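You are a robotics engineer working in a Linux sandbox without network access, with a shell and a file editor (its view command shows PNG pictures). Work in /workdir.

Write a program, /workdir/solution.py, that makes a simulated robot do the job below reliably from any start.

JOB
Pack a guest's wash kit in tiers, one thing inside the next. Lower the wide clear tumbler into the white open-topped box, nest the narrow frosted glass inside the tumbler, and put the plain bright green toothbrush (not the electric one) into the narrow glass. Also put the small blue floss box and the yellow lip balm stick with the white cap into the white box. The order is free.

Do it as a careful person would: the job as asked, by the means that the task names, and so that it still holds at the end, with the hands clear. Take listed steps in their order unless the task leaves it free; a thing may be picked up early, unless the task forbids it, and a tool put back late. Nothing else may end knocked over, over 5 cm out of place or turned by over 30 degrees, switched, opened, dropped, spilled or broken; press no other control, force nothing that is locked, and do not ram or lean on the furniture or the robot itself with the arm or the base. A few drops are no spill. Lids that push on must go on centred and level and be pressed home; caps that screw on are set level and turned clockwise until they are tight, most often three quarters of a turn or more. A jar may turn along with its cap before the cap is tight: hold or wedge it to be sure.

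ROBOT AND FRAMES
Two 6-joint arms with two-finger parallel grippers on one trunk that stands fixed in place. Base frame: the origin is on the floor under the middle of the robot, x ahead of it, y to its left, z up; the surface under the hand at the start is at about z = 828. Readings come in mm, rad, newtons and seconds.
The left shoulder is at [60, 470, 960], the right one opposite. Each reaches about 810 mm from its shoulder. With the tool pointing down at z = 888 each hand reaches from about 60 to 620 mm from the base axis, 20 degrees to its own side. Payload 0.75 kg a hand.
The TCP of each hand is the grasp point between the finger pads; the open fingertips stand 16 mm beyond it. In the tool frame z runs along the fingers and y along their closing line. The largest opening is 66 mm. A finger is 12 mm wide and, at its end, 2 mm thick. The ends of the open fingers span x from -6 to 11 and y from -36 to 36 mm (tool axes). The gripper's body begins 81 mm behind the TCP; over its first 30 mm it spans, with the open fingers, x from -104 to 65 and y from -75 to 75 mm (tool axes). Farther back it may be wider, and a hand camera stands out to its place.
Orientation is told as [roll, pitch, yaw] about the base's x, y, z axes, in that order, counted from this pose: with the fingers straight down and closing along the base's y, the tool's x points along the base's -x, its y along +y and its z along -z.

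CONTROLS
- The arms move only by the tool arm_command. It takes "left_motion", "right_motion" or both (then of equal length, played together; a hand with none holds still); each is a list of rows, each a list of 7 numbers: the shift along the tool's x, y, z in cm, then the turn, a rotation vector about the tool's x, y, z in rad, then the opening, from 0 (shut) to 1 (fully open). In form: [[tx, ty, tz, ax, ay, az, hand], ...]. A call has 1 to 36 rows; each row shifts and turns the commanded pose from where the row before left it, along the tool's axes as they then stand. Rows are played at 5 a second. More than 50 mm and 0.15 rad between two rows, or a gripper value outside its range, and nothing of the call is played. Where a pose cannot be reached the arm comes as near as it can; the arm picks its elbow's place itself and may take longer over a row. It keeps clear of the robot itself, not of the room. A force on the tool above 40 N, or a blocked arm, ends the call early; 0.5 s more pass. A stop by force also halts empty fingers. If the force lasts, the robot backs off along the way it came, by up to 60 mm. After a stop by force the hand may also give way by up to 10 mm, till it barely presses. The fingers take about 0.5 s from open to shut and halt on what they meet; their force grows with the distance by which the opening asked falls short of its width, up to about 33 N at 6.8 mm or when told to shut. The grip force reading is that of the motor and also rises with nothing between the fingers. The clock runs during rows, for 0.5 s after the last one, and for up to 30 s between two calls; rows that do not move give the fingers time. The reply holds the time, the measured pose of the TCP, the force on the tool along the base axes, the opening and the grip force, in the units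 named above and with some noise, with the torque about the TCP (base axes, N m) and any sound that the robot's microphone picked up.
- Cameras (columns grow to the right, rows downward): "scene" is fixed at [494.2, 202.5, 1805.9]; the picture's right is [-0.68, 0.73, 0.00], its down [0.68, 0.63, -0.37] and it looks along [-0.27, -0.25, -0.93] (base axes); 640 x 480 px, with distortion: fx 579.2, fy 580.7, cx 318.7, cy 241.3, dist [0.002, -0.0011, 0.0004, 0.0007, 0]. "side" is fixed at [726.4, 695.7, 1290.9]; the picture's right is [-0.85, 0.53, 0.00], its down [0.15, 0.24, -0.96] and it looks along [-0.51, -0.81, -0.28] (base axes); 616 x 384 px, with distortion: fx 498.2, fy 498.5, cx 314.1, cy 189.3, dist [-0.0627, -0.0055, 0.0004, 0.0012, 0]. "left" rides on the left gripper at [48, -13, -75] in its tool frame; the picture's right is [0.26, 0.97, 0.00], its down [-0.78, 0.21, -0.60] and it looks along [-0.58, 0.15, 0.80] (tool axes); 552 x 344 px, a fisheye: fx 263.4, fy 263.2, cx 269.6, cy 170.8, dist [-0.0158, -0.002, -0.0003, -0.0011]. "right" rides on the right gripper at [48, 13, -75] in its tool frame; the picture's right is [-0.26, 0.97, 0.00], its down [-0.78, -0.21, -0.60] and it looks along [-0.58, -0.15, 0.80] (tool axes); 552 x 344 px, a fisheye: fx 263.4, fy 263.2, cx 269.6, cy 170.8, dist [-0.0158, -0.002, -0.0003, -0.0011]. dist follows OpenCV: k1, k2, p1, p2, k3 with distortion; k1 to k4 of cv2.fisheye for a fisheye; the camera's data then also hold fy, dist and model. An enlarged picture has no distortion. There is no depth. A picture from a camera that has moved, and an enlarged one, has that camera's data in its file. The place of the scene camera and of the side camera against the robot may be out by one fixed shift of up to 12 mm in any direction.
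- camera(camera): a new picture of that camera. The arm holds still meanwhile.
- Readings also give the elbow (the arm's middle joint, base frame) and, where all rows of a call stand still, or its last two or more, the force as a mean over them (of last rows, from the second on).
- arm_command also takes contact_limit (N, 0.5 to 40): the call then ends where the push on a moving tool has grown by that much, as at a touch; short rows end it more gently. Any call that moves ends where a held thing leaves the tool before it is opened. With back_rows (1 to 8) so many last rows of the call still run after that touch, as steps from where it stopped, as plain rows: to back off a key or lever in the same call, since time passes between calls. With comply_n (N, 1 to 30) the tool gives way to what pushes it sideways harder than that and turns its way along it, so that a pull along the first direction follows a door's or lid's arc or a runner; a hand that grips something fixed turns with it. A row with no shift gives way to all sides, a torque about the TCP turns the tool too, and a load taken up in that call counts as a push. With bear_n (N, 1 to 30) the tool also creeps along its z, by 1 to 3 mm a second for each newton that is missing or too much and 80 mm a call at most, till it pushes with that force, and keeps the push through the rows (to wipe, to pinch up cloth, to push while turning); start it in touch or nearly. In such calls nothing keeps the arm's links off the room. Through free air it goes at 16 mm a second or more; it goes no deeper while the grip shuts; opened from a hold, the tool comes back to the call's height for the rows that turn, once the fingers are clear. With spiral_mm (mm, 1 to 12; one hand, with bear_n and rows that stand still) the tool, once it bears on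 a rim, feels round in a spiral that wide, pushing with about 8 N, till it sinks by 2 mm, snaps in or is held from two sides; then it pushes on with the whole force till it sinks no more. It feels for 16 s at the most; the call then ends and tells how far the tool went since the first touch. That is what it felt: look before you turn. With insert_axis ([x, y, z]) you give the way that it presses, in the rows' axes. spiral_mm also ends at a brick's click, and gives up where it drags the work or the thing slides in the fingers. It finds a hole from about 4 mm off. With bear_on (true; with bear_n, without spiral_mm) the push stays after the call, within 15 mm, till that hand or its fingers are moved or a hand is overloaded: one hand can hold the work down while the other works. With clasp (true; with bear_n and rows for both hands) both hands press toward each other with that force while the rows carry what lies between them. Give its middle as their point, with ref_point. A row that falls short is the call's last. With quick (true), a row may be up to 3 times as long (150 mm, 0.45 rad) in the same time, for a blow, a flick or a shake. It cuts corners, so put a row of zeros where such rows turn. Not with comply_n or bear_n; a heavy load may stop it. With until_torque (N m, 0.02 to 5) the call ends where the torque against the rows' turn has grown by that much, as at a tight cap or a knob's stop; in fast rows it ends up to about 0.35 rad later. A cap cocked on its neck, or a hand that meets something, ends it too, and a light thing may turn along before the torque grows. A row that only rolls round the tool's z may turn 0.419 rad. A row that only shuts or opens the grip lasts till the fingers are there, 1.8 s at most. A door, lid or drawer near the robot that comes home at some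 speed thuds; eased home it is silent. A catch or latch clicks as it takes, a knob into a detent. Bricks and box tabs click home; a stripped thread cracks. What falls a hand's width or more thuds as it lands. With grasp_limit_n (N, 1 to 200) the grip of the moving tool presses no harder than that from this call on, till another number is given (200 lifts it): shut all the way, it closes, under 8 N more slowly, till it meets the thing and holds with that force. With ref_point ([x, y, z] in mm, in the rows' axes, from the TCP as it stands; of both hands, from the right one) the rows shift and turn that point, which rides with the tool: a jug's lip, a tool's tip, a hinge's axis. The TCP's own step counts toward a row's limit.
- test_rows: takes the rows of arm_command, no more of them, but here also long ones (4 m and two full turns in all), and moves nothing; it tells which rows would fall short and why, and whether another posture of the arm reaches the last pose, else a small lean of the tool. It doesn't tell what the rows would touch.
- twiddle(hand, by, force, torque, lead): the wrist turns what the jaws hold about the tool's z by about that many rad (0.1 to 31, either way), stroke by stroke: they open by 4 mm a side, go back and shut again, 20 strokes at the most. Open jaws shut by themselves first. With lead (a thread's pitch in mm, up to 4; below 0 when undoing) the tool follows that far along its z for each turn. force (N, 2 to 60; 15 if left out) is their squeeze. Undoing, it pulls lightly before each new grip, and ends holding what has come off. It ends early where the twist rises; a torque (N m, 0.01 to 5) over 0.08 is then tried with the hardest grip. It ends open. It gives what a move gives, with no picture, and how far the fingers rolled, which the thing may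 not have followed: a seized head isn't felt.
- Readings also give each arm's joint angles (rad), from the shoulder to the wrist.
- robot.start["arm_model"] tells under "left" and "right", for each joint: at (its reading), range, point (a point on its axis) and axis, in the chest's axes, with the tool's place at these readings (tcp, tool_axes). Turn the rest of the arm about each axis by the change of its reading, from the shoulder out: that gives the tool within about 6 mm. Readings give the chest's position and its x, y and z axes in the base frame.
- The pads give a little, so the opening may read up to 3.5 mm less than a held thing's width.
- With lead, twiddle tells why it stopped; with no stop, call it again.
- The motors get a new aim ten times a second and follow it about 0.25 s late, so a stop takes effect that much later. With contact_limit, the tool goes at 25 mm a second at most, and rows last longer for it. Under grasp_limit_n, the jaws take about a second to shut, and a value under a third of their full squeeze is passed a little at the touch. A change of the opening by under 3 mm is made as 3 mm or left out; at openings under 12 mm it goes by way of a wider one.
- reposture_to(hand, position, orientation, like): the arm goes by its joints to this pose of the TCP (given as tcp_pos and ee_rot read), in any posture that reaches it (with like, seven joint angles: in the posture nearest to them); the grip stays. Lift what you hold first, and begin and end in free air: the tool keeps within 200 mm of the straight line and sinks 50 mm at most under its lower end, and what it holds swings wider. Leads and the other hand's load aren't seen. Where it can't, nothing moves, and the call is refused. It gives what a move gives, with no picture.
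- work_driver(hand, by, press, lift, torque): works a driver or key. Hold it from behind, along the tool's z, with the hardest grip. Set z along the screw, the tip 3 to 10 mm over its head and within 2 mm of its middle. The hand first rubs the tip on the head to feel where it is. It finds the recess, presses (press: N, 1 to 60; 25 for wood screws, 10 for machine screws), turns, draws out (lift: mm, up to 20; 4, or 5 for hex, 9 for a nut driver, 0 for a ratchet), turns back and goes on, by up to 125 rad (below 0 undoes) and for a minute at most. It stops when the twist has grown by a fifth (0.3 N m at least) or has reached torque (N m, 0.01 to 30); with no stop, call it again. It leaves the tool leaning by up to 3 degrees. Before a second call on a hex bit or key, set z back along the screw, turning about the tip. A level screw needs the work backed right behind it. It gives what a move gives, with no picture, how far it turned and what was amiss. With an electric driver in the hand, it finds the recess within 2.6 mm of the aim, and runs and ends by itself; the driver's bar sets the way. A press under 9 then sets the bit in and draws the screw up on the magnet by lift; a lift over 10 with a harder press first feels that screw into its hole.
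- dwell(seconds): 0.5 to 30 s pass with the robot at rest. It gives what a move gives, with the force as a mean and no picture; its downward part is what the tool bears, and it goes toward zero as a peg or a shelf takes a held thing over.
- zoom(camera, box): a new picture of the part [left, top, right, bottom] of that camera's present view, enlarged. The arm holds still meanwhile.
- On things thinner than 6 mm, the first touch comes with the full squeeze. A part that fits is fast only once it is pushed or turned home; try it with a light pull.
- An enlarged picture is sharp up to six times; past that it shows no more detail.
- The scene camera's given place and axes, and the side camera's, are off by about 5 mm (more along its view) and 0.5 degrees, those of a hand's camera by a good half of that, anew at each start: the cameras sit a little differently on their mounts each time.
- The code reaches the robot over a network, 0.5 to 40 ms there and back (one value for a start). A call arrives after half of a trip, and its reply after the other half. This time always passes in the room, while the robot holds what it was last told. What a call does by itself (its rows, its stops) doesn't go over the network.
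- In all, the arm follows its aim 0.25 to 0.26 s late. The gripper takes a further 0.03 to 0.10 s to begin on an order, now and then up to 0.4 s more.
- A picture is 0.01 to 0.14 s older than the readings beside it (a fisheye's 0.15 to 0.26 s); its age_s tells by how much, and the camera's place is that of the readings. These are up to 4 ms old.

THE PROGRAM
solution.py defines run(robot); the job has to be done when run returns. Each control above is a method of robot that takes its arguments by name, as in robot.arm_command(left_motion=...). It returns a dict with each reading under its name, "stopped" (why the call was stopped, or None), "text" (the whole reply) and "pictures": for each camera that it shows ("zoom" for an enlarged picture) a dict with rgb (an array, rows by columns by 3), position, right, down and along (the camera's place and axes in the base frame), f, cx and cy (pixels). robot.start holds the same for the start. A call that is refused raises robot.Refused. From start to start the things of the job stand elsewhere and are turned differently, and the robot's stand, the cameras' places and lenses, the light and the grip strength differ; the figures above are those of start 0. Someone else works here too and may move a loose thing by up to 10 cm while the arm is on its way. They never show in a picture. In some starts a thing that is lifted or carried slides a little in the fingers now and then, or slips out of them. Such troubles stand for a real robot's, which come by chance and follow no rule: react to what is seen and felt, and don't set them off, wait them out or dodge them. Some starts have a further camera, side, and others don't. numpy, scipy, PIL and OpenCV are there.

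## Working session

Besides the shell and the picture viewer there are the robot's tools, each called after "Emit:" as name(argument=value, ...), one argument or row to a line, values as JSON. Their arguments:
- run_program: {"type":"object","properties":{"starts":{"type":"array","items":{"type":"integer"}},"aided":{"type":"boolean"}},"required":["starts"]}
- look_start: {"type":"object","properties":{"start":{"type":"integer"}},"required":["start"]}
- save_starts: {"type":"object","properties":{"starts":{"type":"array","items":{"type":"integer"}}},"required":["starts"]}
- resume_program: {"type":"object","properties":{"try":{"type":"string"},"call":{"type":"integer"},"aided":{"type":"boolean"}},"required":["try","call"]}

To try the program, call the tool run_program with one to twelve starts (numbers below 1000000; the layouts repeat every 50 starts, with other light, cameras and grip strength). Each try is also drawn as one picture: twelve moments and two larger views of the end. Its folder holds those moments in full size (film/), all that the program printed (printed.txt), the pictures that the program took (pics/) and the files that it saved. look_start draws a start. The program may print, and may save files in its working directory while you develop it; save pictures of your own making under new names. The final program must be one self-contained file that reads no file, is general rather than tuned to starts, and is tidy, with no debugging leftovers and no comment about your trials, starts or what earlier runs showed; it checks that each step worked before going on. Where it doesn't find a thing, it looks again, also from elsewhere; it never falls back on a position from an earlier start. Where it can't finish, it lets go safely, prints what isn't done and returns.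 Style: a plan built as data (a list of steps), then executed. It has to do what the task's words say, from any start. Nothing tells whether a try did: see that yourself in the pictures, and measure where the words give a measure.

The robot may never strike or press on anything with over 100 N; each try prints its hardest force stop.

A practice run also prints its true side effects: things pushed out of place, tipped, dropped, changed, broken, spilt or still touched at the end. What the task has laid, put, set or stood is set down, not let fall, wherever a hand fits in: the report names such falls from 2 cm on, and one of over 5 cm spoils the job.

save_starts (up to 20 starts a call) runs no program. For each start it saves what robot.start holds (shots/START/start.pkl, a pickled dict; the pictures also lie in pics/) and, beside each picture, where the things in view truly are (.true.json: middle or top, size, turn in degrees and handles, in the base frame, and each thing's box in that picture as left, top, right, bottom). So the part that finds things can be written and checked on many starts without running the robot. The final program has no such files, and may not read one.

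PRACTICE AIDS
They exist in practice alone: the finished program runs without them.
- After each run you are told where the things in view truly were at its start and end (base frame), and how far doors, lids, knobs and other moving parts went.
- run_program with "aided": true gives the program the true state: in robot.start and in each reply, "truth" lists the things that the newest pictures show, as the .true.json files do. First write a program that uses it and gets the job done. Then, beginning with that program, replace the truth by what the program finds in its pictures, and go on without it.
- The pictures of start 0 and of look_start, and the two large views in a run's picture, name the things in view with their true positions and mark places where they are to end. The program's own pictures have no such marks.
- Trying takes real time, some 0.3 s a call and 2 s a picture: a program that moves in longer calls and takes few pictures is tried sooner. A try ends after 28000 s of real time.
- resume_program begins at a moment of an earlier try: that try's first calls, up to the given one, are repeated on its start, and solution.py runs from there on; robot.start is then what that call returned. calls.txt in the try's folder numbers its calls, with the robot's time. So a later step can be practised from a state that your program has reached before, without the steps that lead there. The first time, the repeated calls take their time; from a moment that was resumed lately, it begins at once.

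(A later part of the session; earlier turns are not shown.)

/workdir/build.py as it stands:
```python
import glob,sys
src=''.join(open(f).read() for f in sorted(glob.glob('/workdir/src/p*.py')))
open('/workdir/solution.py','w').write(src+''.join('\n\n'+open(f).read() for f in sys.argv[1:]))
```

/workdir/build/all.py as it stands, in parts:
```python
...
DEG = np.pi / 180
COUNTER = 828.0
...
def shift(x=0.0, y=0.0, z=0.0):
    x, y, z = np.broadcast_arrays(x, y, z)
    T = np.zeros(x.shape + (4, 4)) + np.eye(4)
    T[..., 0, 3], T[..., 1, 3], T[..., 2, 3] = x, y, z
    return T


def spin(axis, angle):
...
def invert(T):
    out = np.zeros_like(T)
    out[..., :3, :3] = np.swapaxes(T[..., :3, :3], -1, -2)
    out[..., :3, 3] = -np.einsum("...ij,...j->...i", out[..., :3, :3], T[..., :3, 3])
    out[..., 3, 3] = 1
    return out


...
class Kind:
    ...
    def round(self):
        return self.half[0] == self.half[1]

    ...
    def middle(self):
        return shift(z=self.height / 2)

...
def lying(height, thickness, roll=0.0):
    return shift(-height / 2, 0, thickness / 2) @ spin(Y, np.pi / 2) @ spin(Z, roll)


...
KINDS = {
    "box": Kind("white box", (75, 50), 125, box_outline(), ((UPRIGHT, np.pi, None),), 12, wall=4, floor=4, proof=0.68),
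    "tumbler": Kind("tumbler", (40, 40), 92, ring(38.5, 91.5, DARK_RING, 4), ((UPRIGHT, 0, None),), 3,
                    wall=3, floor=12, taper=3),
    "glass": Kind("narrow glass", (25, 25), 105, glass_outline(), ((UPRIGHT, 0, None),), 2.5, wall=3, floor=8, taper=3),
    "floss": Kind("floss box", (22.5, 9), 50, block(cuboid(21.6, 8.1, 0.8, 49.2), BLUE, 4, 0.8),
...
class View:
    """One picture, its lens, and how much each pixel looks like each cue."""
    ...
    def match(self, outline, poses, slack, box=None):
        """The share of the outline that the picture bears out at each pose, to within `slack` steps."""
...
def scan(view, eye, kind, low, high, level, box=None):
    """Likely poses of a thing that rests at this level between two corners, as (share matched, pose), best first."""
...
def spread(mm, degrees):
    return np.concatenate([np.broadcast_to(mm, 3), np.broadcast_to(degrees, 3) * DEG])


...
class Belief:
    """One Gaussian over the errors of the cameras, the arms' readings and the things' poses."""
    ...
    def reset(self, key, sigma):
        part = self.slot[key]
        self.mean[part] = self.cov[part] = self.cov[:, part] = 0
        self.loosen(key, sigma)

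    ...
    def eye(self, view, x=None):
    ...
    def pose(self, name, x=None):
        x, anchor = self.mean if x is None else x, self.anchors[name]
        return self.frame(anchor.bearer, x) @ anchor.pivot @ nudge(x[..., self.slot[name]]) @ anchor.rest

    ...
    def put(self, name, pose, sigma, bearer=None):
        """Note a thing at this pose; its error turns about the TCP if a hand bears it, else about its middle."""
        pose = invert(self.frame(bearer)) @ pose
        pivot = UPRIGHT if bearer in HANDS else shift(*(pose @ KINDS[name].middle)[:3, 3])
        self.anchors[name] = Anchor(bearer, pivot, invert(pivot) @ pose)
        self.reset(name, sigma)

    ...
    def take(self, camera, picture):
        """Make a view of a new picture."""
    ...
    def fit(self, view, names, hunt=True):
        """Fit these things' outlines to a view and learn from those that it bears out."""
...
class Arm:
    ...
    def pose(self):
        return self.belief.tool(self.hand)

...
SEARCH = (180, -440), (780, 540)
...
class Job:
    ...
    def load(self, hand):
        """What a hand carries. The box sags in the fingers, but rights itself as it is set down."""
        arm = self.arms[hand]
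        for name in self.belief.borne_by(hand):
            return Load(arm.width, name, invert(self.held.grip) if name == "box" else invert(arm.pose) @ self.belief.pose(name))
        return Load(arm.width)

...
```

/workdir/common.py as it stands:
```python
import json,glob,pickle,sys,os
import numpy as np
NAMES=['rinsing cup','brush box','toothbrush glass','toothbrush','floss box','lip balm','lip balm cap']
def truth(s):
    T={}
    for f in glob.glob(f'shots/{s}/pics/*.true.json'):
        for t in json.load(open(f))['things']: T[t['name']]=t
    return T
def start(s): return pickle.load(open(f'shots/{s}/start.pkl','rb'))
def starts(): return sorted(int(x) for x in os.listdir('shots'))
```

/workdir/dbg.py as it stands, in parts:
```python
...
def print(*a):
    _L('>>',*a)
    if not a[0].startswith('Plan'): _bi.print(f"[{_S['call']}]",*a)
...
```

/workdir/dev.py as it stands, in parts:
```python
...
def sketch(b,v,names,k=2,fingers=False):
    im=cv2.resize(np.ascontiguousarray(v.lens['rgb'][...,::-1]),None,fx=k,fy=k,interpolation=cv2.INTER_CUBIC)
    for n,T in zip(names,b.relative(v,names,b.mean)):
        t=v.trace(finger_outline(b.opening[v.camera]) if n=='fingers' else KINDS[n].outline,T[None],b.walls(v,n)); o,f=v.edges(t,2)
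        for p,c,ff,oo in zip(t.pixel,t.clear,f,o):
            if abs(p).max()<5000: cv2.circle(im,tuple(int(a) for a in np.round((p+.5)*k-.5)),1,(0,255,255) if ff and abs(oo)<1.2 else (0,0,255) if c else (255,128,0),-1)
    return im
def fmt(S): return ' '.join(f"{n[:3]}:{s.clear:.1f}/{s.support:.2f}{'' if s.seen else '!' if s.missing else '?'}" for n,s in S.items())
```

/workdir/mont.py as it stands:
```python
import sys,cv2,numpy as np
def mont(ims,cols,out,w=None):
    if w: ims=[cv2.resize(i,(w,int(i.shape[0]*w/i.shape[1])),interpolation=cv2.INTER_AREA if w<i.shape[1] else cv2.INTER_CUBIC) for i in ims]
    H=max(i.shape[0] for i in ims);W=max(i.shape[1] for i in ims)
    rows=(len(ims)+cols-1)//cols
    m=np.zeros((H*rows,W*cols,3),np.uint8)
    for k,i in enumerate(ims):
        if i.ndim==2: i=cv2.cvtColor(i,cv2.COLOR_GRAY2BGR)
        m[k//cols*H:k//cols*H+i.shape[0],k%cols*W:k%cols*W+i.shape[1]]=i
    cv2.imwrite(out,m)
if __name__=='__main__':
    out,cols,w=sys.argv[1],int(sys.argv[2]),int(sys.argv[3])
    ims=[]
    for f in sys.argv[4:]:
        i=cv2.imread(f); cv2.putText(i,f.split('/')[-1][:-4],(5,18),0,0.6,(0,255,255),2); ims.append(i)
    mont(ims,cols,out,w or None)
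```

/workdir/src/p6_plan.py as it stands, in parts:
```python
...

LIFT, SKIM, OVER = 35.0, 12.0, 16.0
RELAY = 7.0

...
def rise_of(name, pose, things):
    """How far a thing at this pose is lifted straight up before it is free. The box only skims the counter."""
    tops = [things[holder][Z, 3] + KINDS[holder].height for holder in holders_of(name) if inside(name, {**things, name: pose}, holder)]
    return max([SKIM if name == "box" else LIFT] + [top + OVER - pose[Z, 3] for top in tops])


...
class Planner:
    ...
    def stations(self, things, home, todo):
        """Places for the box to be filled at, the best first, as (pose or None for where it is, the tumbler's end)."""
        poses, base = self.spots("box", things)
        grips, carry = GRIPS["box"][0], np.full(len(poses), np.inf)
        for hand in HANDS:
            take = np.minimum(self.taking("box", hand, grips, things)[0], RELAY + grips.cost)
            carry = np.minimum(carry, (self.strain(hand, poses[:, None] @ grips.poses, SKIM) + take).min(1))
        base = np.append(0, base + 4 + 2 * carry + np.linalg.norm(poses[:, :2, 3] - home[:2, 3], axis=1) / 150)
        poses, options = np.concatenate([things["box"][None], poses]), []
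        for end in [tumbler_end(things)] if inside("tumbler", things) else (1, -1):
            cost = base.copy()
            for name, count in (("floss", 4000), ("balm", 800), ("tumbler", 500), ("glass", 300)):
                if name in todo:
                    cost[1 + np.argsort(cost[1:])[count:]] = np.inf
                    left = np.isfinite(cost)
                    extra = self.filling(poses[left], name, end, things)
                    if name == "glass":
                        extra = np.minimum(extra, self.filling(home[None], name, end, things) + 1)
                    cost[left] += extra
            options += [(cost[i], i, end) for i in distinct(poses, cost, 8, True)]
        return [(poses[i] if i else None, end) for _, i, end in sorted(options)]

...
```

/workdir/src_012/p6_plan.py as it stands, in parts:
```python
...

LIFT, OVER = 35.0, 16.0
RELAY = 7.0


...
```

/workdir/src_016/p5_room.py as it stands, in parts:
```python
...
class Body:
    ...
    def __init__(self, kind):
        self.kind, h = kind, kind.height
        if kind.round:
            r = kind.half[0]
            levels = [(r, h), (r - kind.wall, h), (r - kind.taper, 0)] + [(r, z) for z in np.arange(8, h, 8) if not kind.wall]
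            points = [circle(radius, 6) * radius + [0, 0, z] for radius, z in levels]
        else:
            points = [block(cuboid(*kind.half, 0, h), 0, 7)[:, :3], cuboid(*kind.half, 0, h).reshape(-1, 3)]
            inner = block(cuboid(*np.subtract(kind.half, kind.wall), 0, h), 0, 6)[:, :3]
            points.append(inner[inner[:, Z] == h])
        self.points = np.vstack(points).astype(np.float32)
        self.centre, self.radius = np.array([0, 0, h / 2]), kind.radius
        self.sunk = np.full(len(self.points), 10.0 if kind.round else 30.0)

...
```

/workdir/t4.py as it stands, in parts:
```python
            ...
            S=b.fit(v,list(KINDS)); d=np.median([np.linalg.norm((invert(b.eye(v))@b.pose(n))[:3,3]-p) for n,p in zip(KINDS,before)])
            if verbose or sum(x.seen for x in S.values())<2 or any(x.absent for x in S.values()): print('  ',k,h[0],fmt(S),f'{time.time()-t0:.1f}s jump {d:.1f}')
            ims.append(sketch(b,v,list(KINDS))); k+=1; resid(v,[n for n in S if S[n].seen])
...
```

View /workdir/v/a.png

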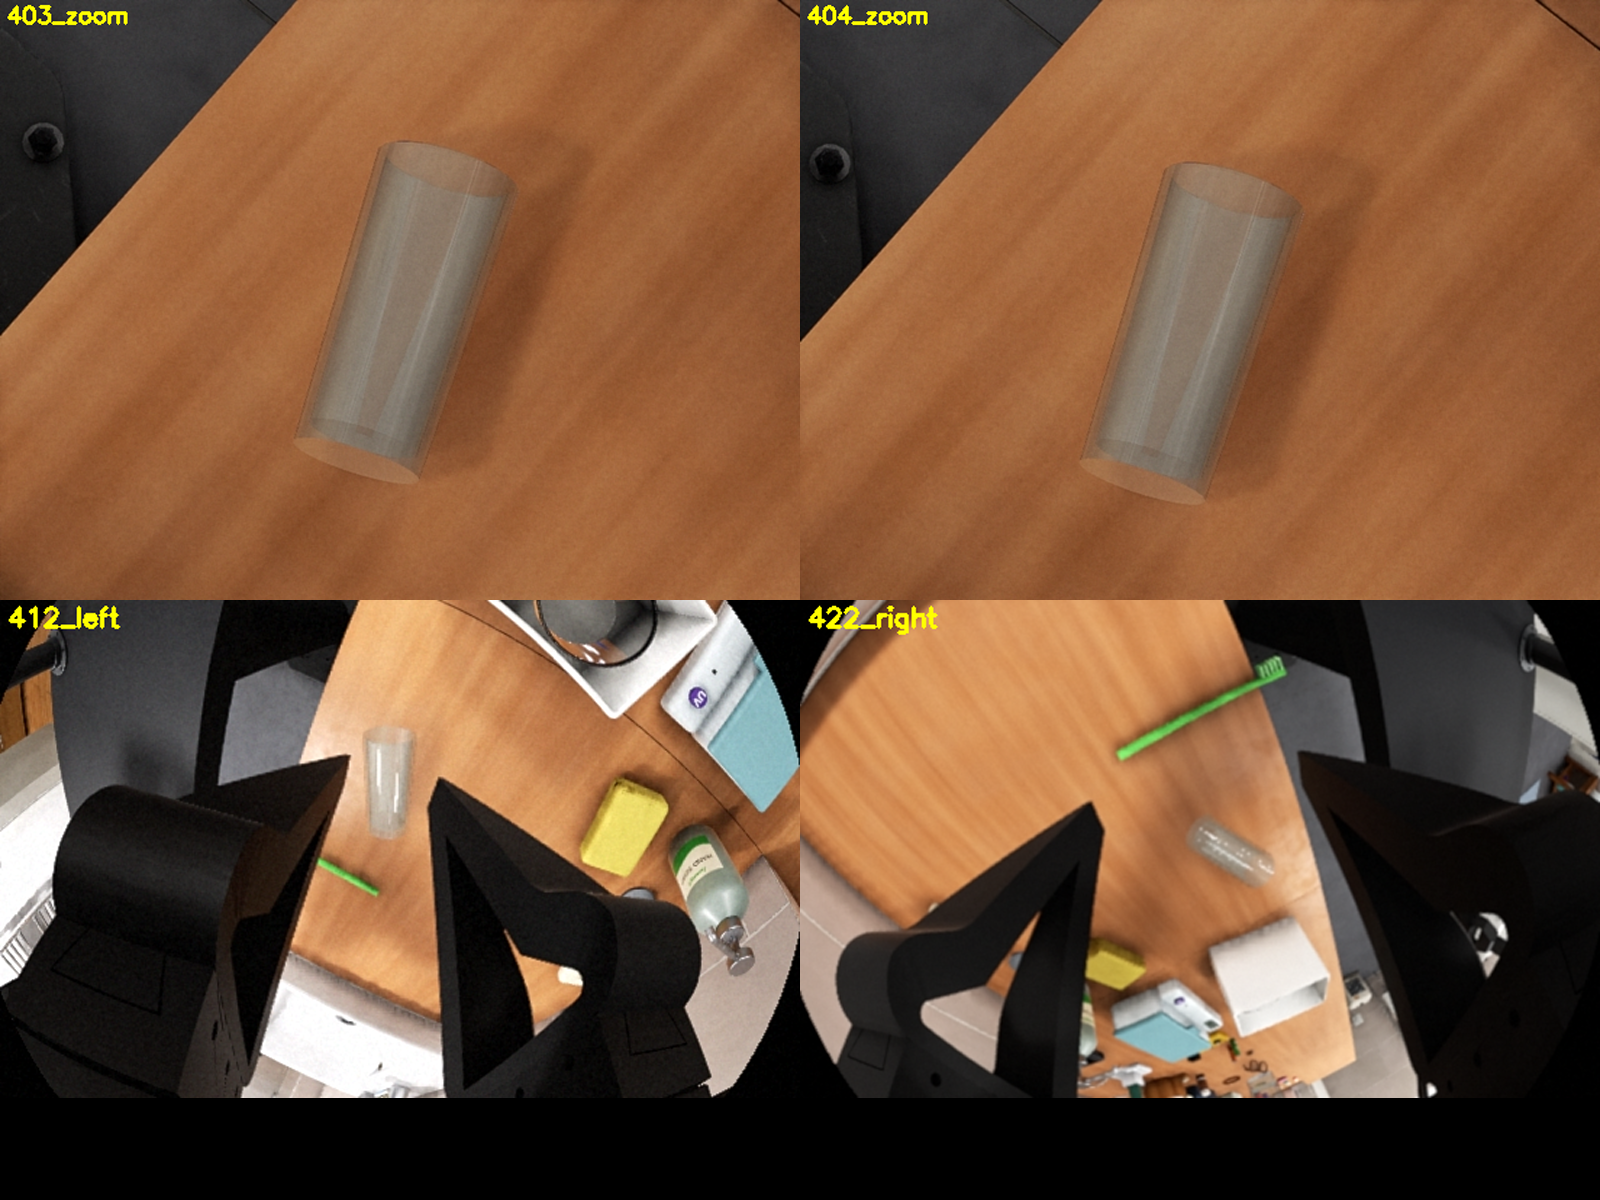

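```bash
cd /workdir && cat > t26.py <<'E'
from dev import *
from common import *
def pic(f):
    d=json.load(open(f[:-4]+'.json')); d['rgb']=cv2.imread(f)[...,::-1]; return d
k=KINDS['glass']; L=shift(z=0)@lying(105,47)
k=replace(k,rests=((L,2*np.pi,None),),grain=5)
ims=[]
for f in ['402_scene','403_zoom','404_zoom']:
    v=View('scene',pic(f'runs/016_start6/pics/{f}.png')); t0=time.time()
    F=scan(v,v.read,k,*(SEARCH if 'scene' in f else ((390,20),(445,75))),COUNTER)
    print(f,f'{time.time()-t0:.1f}s',[(round(s,2),(P@k.middle)[:2,3].round(),round(np.arctan2(P[1,2],P[0,2])/DEG)) for s,P in F])
    for flip in (0,np.pi):
        P=F[0][1]@k.middle@spin(Y,flip)@invert(k.middle)
        b=Belief(start(0)); b.reset('scene',spread(.3,.02)); b.take('scene',v.lens); b.put('glass',P,spread((4,4,0),(0,0,5)))
        S=b.fit(v,['glass']); print(flip,fmt(S),S['glass'].count,v.match(k.outline,invert(b.eye(v))@b.pose('glass')[None],2.5))
        if 'zoom' in f: ims.append(sketch(b,v,['glass'],1))
mont(ims,2,'v/a.png',800)
E
python3 t26.py
```

```text
402_scene 13.0s [(np.float64(0.8), array([354., -75.]), -89), (np.float64(0.8), array([417., -75.]), -89), (np.float64(0.78), array([449., -75.]), -89), (np.float64(0.77), array([ 354., -179.]), 90)]
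0 gla:1.0/0.93 40 [0.75]
3.141592653589793 gla:1.0/0.07! 3 [0.23]
403_zoom 0.1s [(np.float64(0.64), array([429.,  42.]), 114), (np.float64(0.4), array([395.,  27.]), 21), (np.float64(0.39), array([445.,  38.]), 131), (np.float64(0.38), array([412.,  24.]), 83)]
0 gla:1.0/0.59 26 [0.64]
3.141592653589793 gla:1.0/0.40? 17 [0.52]
404_zoom 0.1s [(np.float64(0.65), array([427.,  42.]), 113), (np.float64(0.4), array([444.,  37.]), 129), (np.float64(0.4), array([395.,  27.]), 21), (np.float64(0.38), array([412.,  24.]), 83)]
0 gla:1.0/0.57 25 [0.63]
3.141592653589793 gla:1.0/0.40? 17 [0.54]
```

View /workdir/v/a.png

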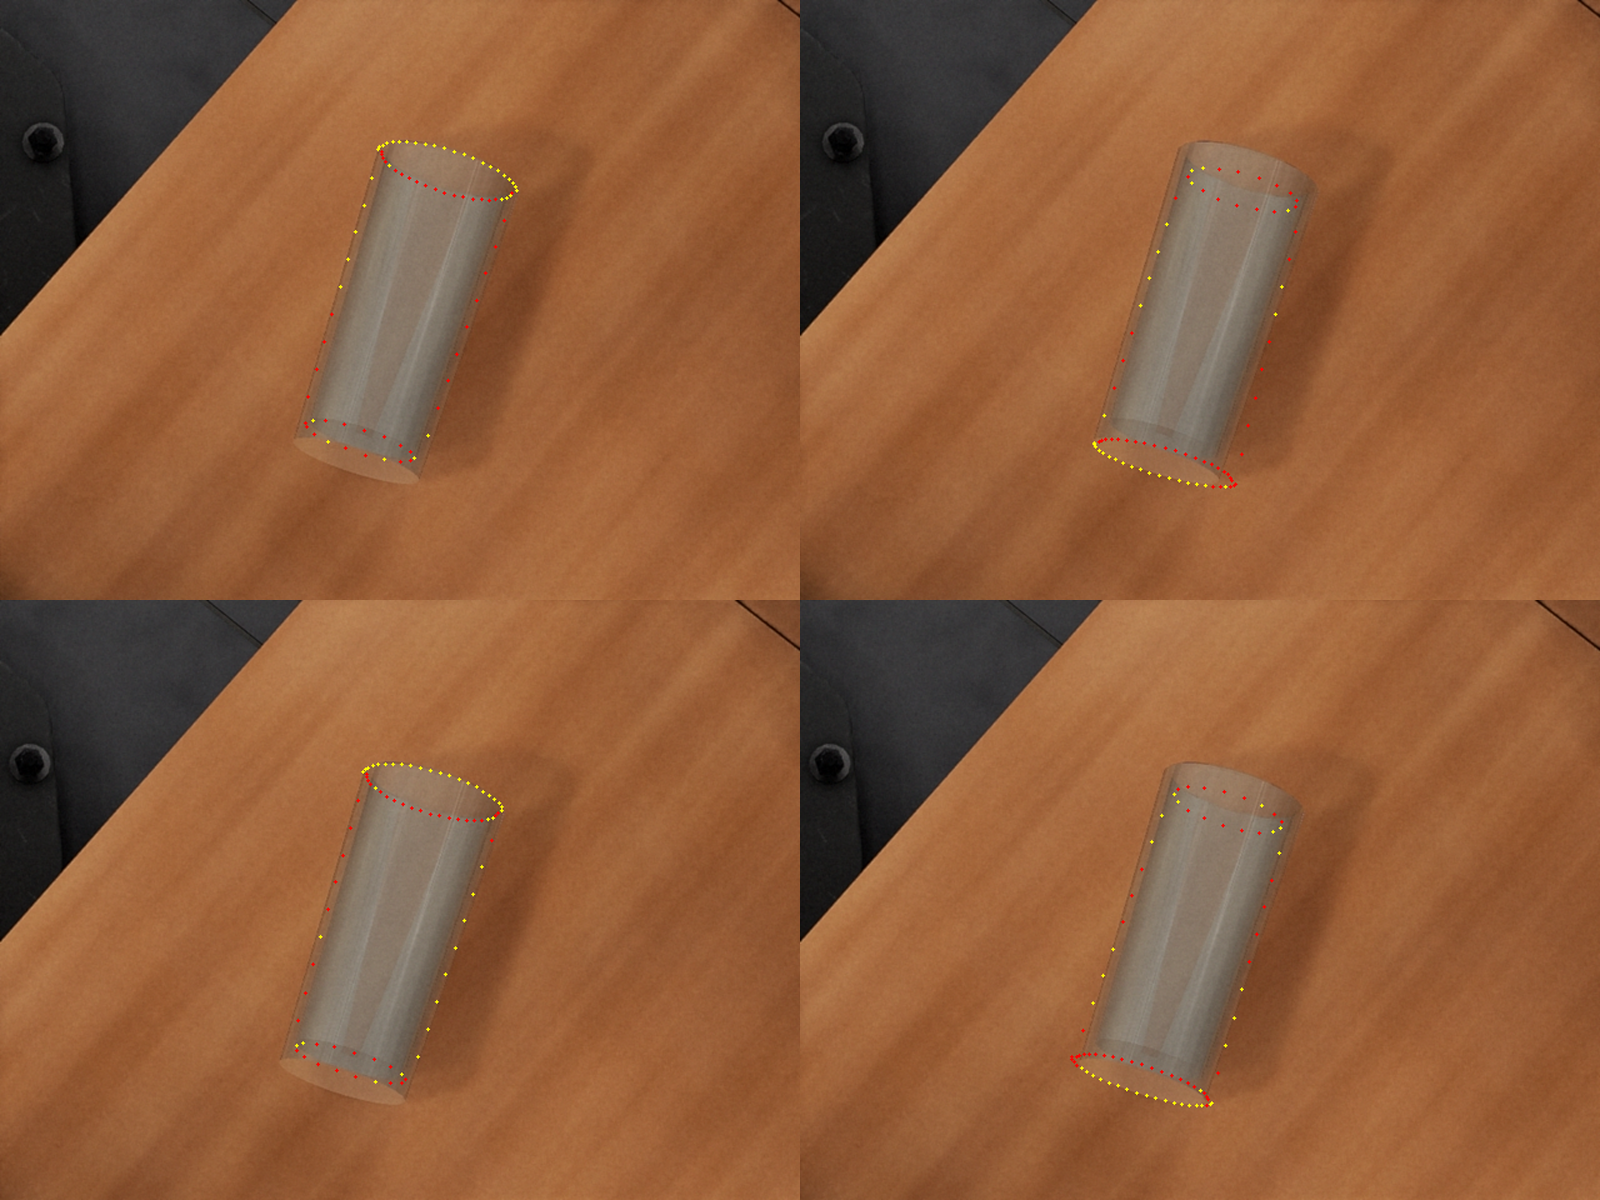

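```bash
cd /workdir && ls runs | awk -F_ '{print $1}' | uniq -c | tr '\n' ' '; for d in runs/01[0-9]_*; do awk -v d=$(basename $d) '/PICK/{p=$4" "$5" "$7} /PLACE/{ $1="";$2=""; pl=$0} /left the tool|left the fingers/ && !/Trouble: the (left|right) arm/{ n=split($0,a,"measured one"); print d, p, "|", substr(pl,9,45), "|", a[n]}' $d/log.txt; done 2>/dev/null | cut -c1-170; cat summ.py
```

```text
      1 003       1 004       2 005       1 006      12 007       1 008       2 009       2 010       4 011      12 012      10 013      12 014       1 015      12 016 011_start3 tumbler right 0 | put the tumbler into the white box | 
011_start3 tumbler right 0 | put the tumbler into the white box | 
012_start3 tumbler left 10 | put the tumbler into the white box |  [330.4, 221.6, 1007.5] w 0.0
012_start3 glass right 20 | put the lip balm into the white box |  [461.1, -151.1, 966.8] w 0.0
012_start6 glass left 20 | pass the narrow glass on by way of the counte |  [375.3, -21.1, 960.6] w 15.4
012_start8 glass right 20 | put the lip balm into the white box |  [486.4, -88.9, 961.3] w 0.0
013_start3 floss left 0 | put the floss box into the white box |  [445.5, 243.5, 1034.0] w 0.0
013_start6 glass left 20 | put the narrow glass into the tumbler |  [358.4, 16.4, 1077.6] w 25.0
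013_start7 box right 50 | put the white box back |  [462.9, -210.4, 990.0] w 0.0
014_start17 tumbler left 0 | put the tumbler into the white box |  [377.8, 134.5, 1010.1] w 0.0
014_start17 box left 30 | put the white box back |  [413.2, 213.0, 1104.7] w 0.0
014_start20 tumbler left 0 | move the tumbler to where it is easier to tak |  [414.8, 185.5, 957.6] w 0.0
014_start20 tumbler right 20 | put the tumbler into the white box |  [374.8, -18.0, 1051.6] w 0.0
016_start26 tumbler left 0 | put the tumbler into the white box |  [476.4, 516.3, 1022.2] w 0.0
016_start27 glass left 20 | move the narrow glass to where it is easier t |  [398.2, 20.8, 963.3] w 22.8
016_start27 brush right 70 | put the toothbrush into the narrow glass |  [338.8, -76.5, 1035.5] w 0.0
016_start33 brush right 90 | set the toothbrush aside |  [289.0, -114.1, 1017.1] w 0.0
016_start6 glass right 30 | move the narrow glass to where it is easier t |  [440.6, -5.5, 966.2] w 18.2
import sys,glob,re
for d in sorted(glob.glob(f'/workdir/runs/{sys.argv[1]}_*'),key=lambda d:int(d.split('start')[-1])):
    L=open(d+'/log.txt').read().split('\n')
    print(d.split('/')[-1],' '.join(f"{m[1][:3]}{m[2][0]}{m[3]}" for l in L for m in [re.search(r'PICK (\w+) (\w+) lean (\d+)',l)] if m), L[-2][-30:], 'Fstops',sum('STOP' in l and 'force' in l for l in L))
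    last=None; n=0
    for l in L:
        if ('>>' in l and 'Plan' not in l) or 'TEXT' in l:
            k=re.sub(r'\d+','',l)[:60]
            if k!=last and n<8: print('    ',re.sub(r'stopped in row \d+ \(\w+ hand\)','',l)[:110]); n+=1
            last=k
```

```bash
cd /workdir && python3 - <<'E'
p='src/p6_plan.py'; s=open(p).read()
s=s.replace('''LIFT, SKIM, OVER = 35.0, 12.0, 16.0
''','''LIFT, OVER = 35.0, 16.0
SKIM = {"box": 12.0, "tumbler": 17.0, "glass": 17.0, "floss": 20.0, "balm": 20.0, "brush": 30.0}    # how high each is carried
''')
s=s.replace('''    """How far a thing at this pose is lifted straight up before it is free. The box only skims the counter."""''','''    """How far a thing at this pose is lifted straight up before it is free."""''')
s=s.replace('''max([SKIM if name == "box" else LIFT] + ''','''max([SKIM[name]] + ''')
s=s.replace('''grips.poses, SKIM)''','''grips.poses, SKIM["box"])''')
open(p,'w').write(s)
p='src/p5_room.py'; s=open(p).read()
s=s.replace('''        self.sunk = np.full(len(self.points), 10.0 if kind.round else 30.0)''','''        self.sunk = np.full(len(self.points), 20.0 if kind.round else 30.0)    # a thing may come close to the counter''')
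open(p,'w').write(s)
E
grep -n "LIFT\|SKIM\|sunk" src/*.py
```

```text
src/p5_room.py:26:        self.sunk = np.full(len(self.points), 20.0 if kind.round else 30.0)    # a thing may come close to the counter
src/p5_room.py:63:        self.sunk = np.where(self.points[:, Z] > 0, 8.0, 0.0)    # the fingertips may come close to the counter
src/p5_room.py:134:    def gap(self, points, sunk):
src/p5_room.py:137:        return np.minimum(above + sunk, np.maximum.reduce([self.at(self.apart, points), over_low, above - self.TALL]))
src/p5_room.py:157:        gaps = np.minimum(gaps, counter.gap(apply(poses, body.points), body.sunk).min(-1))
src/p6_plan.py:5:LIFT, OVER = 35.0, 16.0
src/p6_plan.py:6:SKIM = {"box": 12.0, "tumbler": 17.0, "glass": 17.0, "floss": 20.0, "balm": 20.0, "brush": 30.0}    # how high each is carried
src/p6_plan.py:138:    return max([SKIM[name]] + [top + OVER - pose[Z, 3] for top in tops])
src/p6_plan.py:356:                strain = self.strain(hand, spots[:, None, None] @ turns @ grips.poses[used], LIFT).min(1)
src/p6_plan.py:409:            carry = np.minimum(carry, (self.strain(hand, poses[:, None] @ grips.poses, SKIM["box"]) + take).min(1))
src/p8_job.py:232:        self.travel(move.hand, above(max(rise, LIFT) + 4), name)
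src/p8_job.py:236:        arm.settle(above(max(rise, LIFT) - 3))
src/p8_job.py:377:                if name != "box" and (rise > LIFT or pose[Z, 3] < COUNTER + rise / 2):
src/p8_job.py:452:    return shift(z=max([pose[Z, 3] + LIFT] + [top + FINGERTIP + 15 for top in tops]) - pose[Z, 3]) @ pose
```

```bash
cd /workdir && python3 build.py dbg.py && python3 -c "import ast;ast.parse(open('solution.py').read())"
```

```text
(no output)
```

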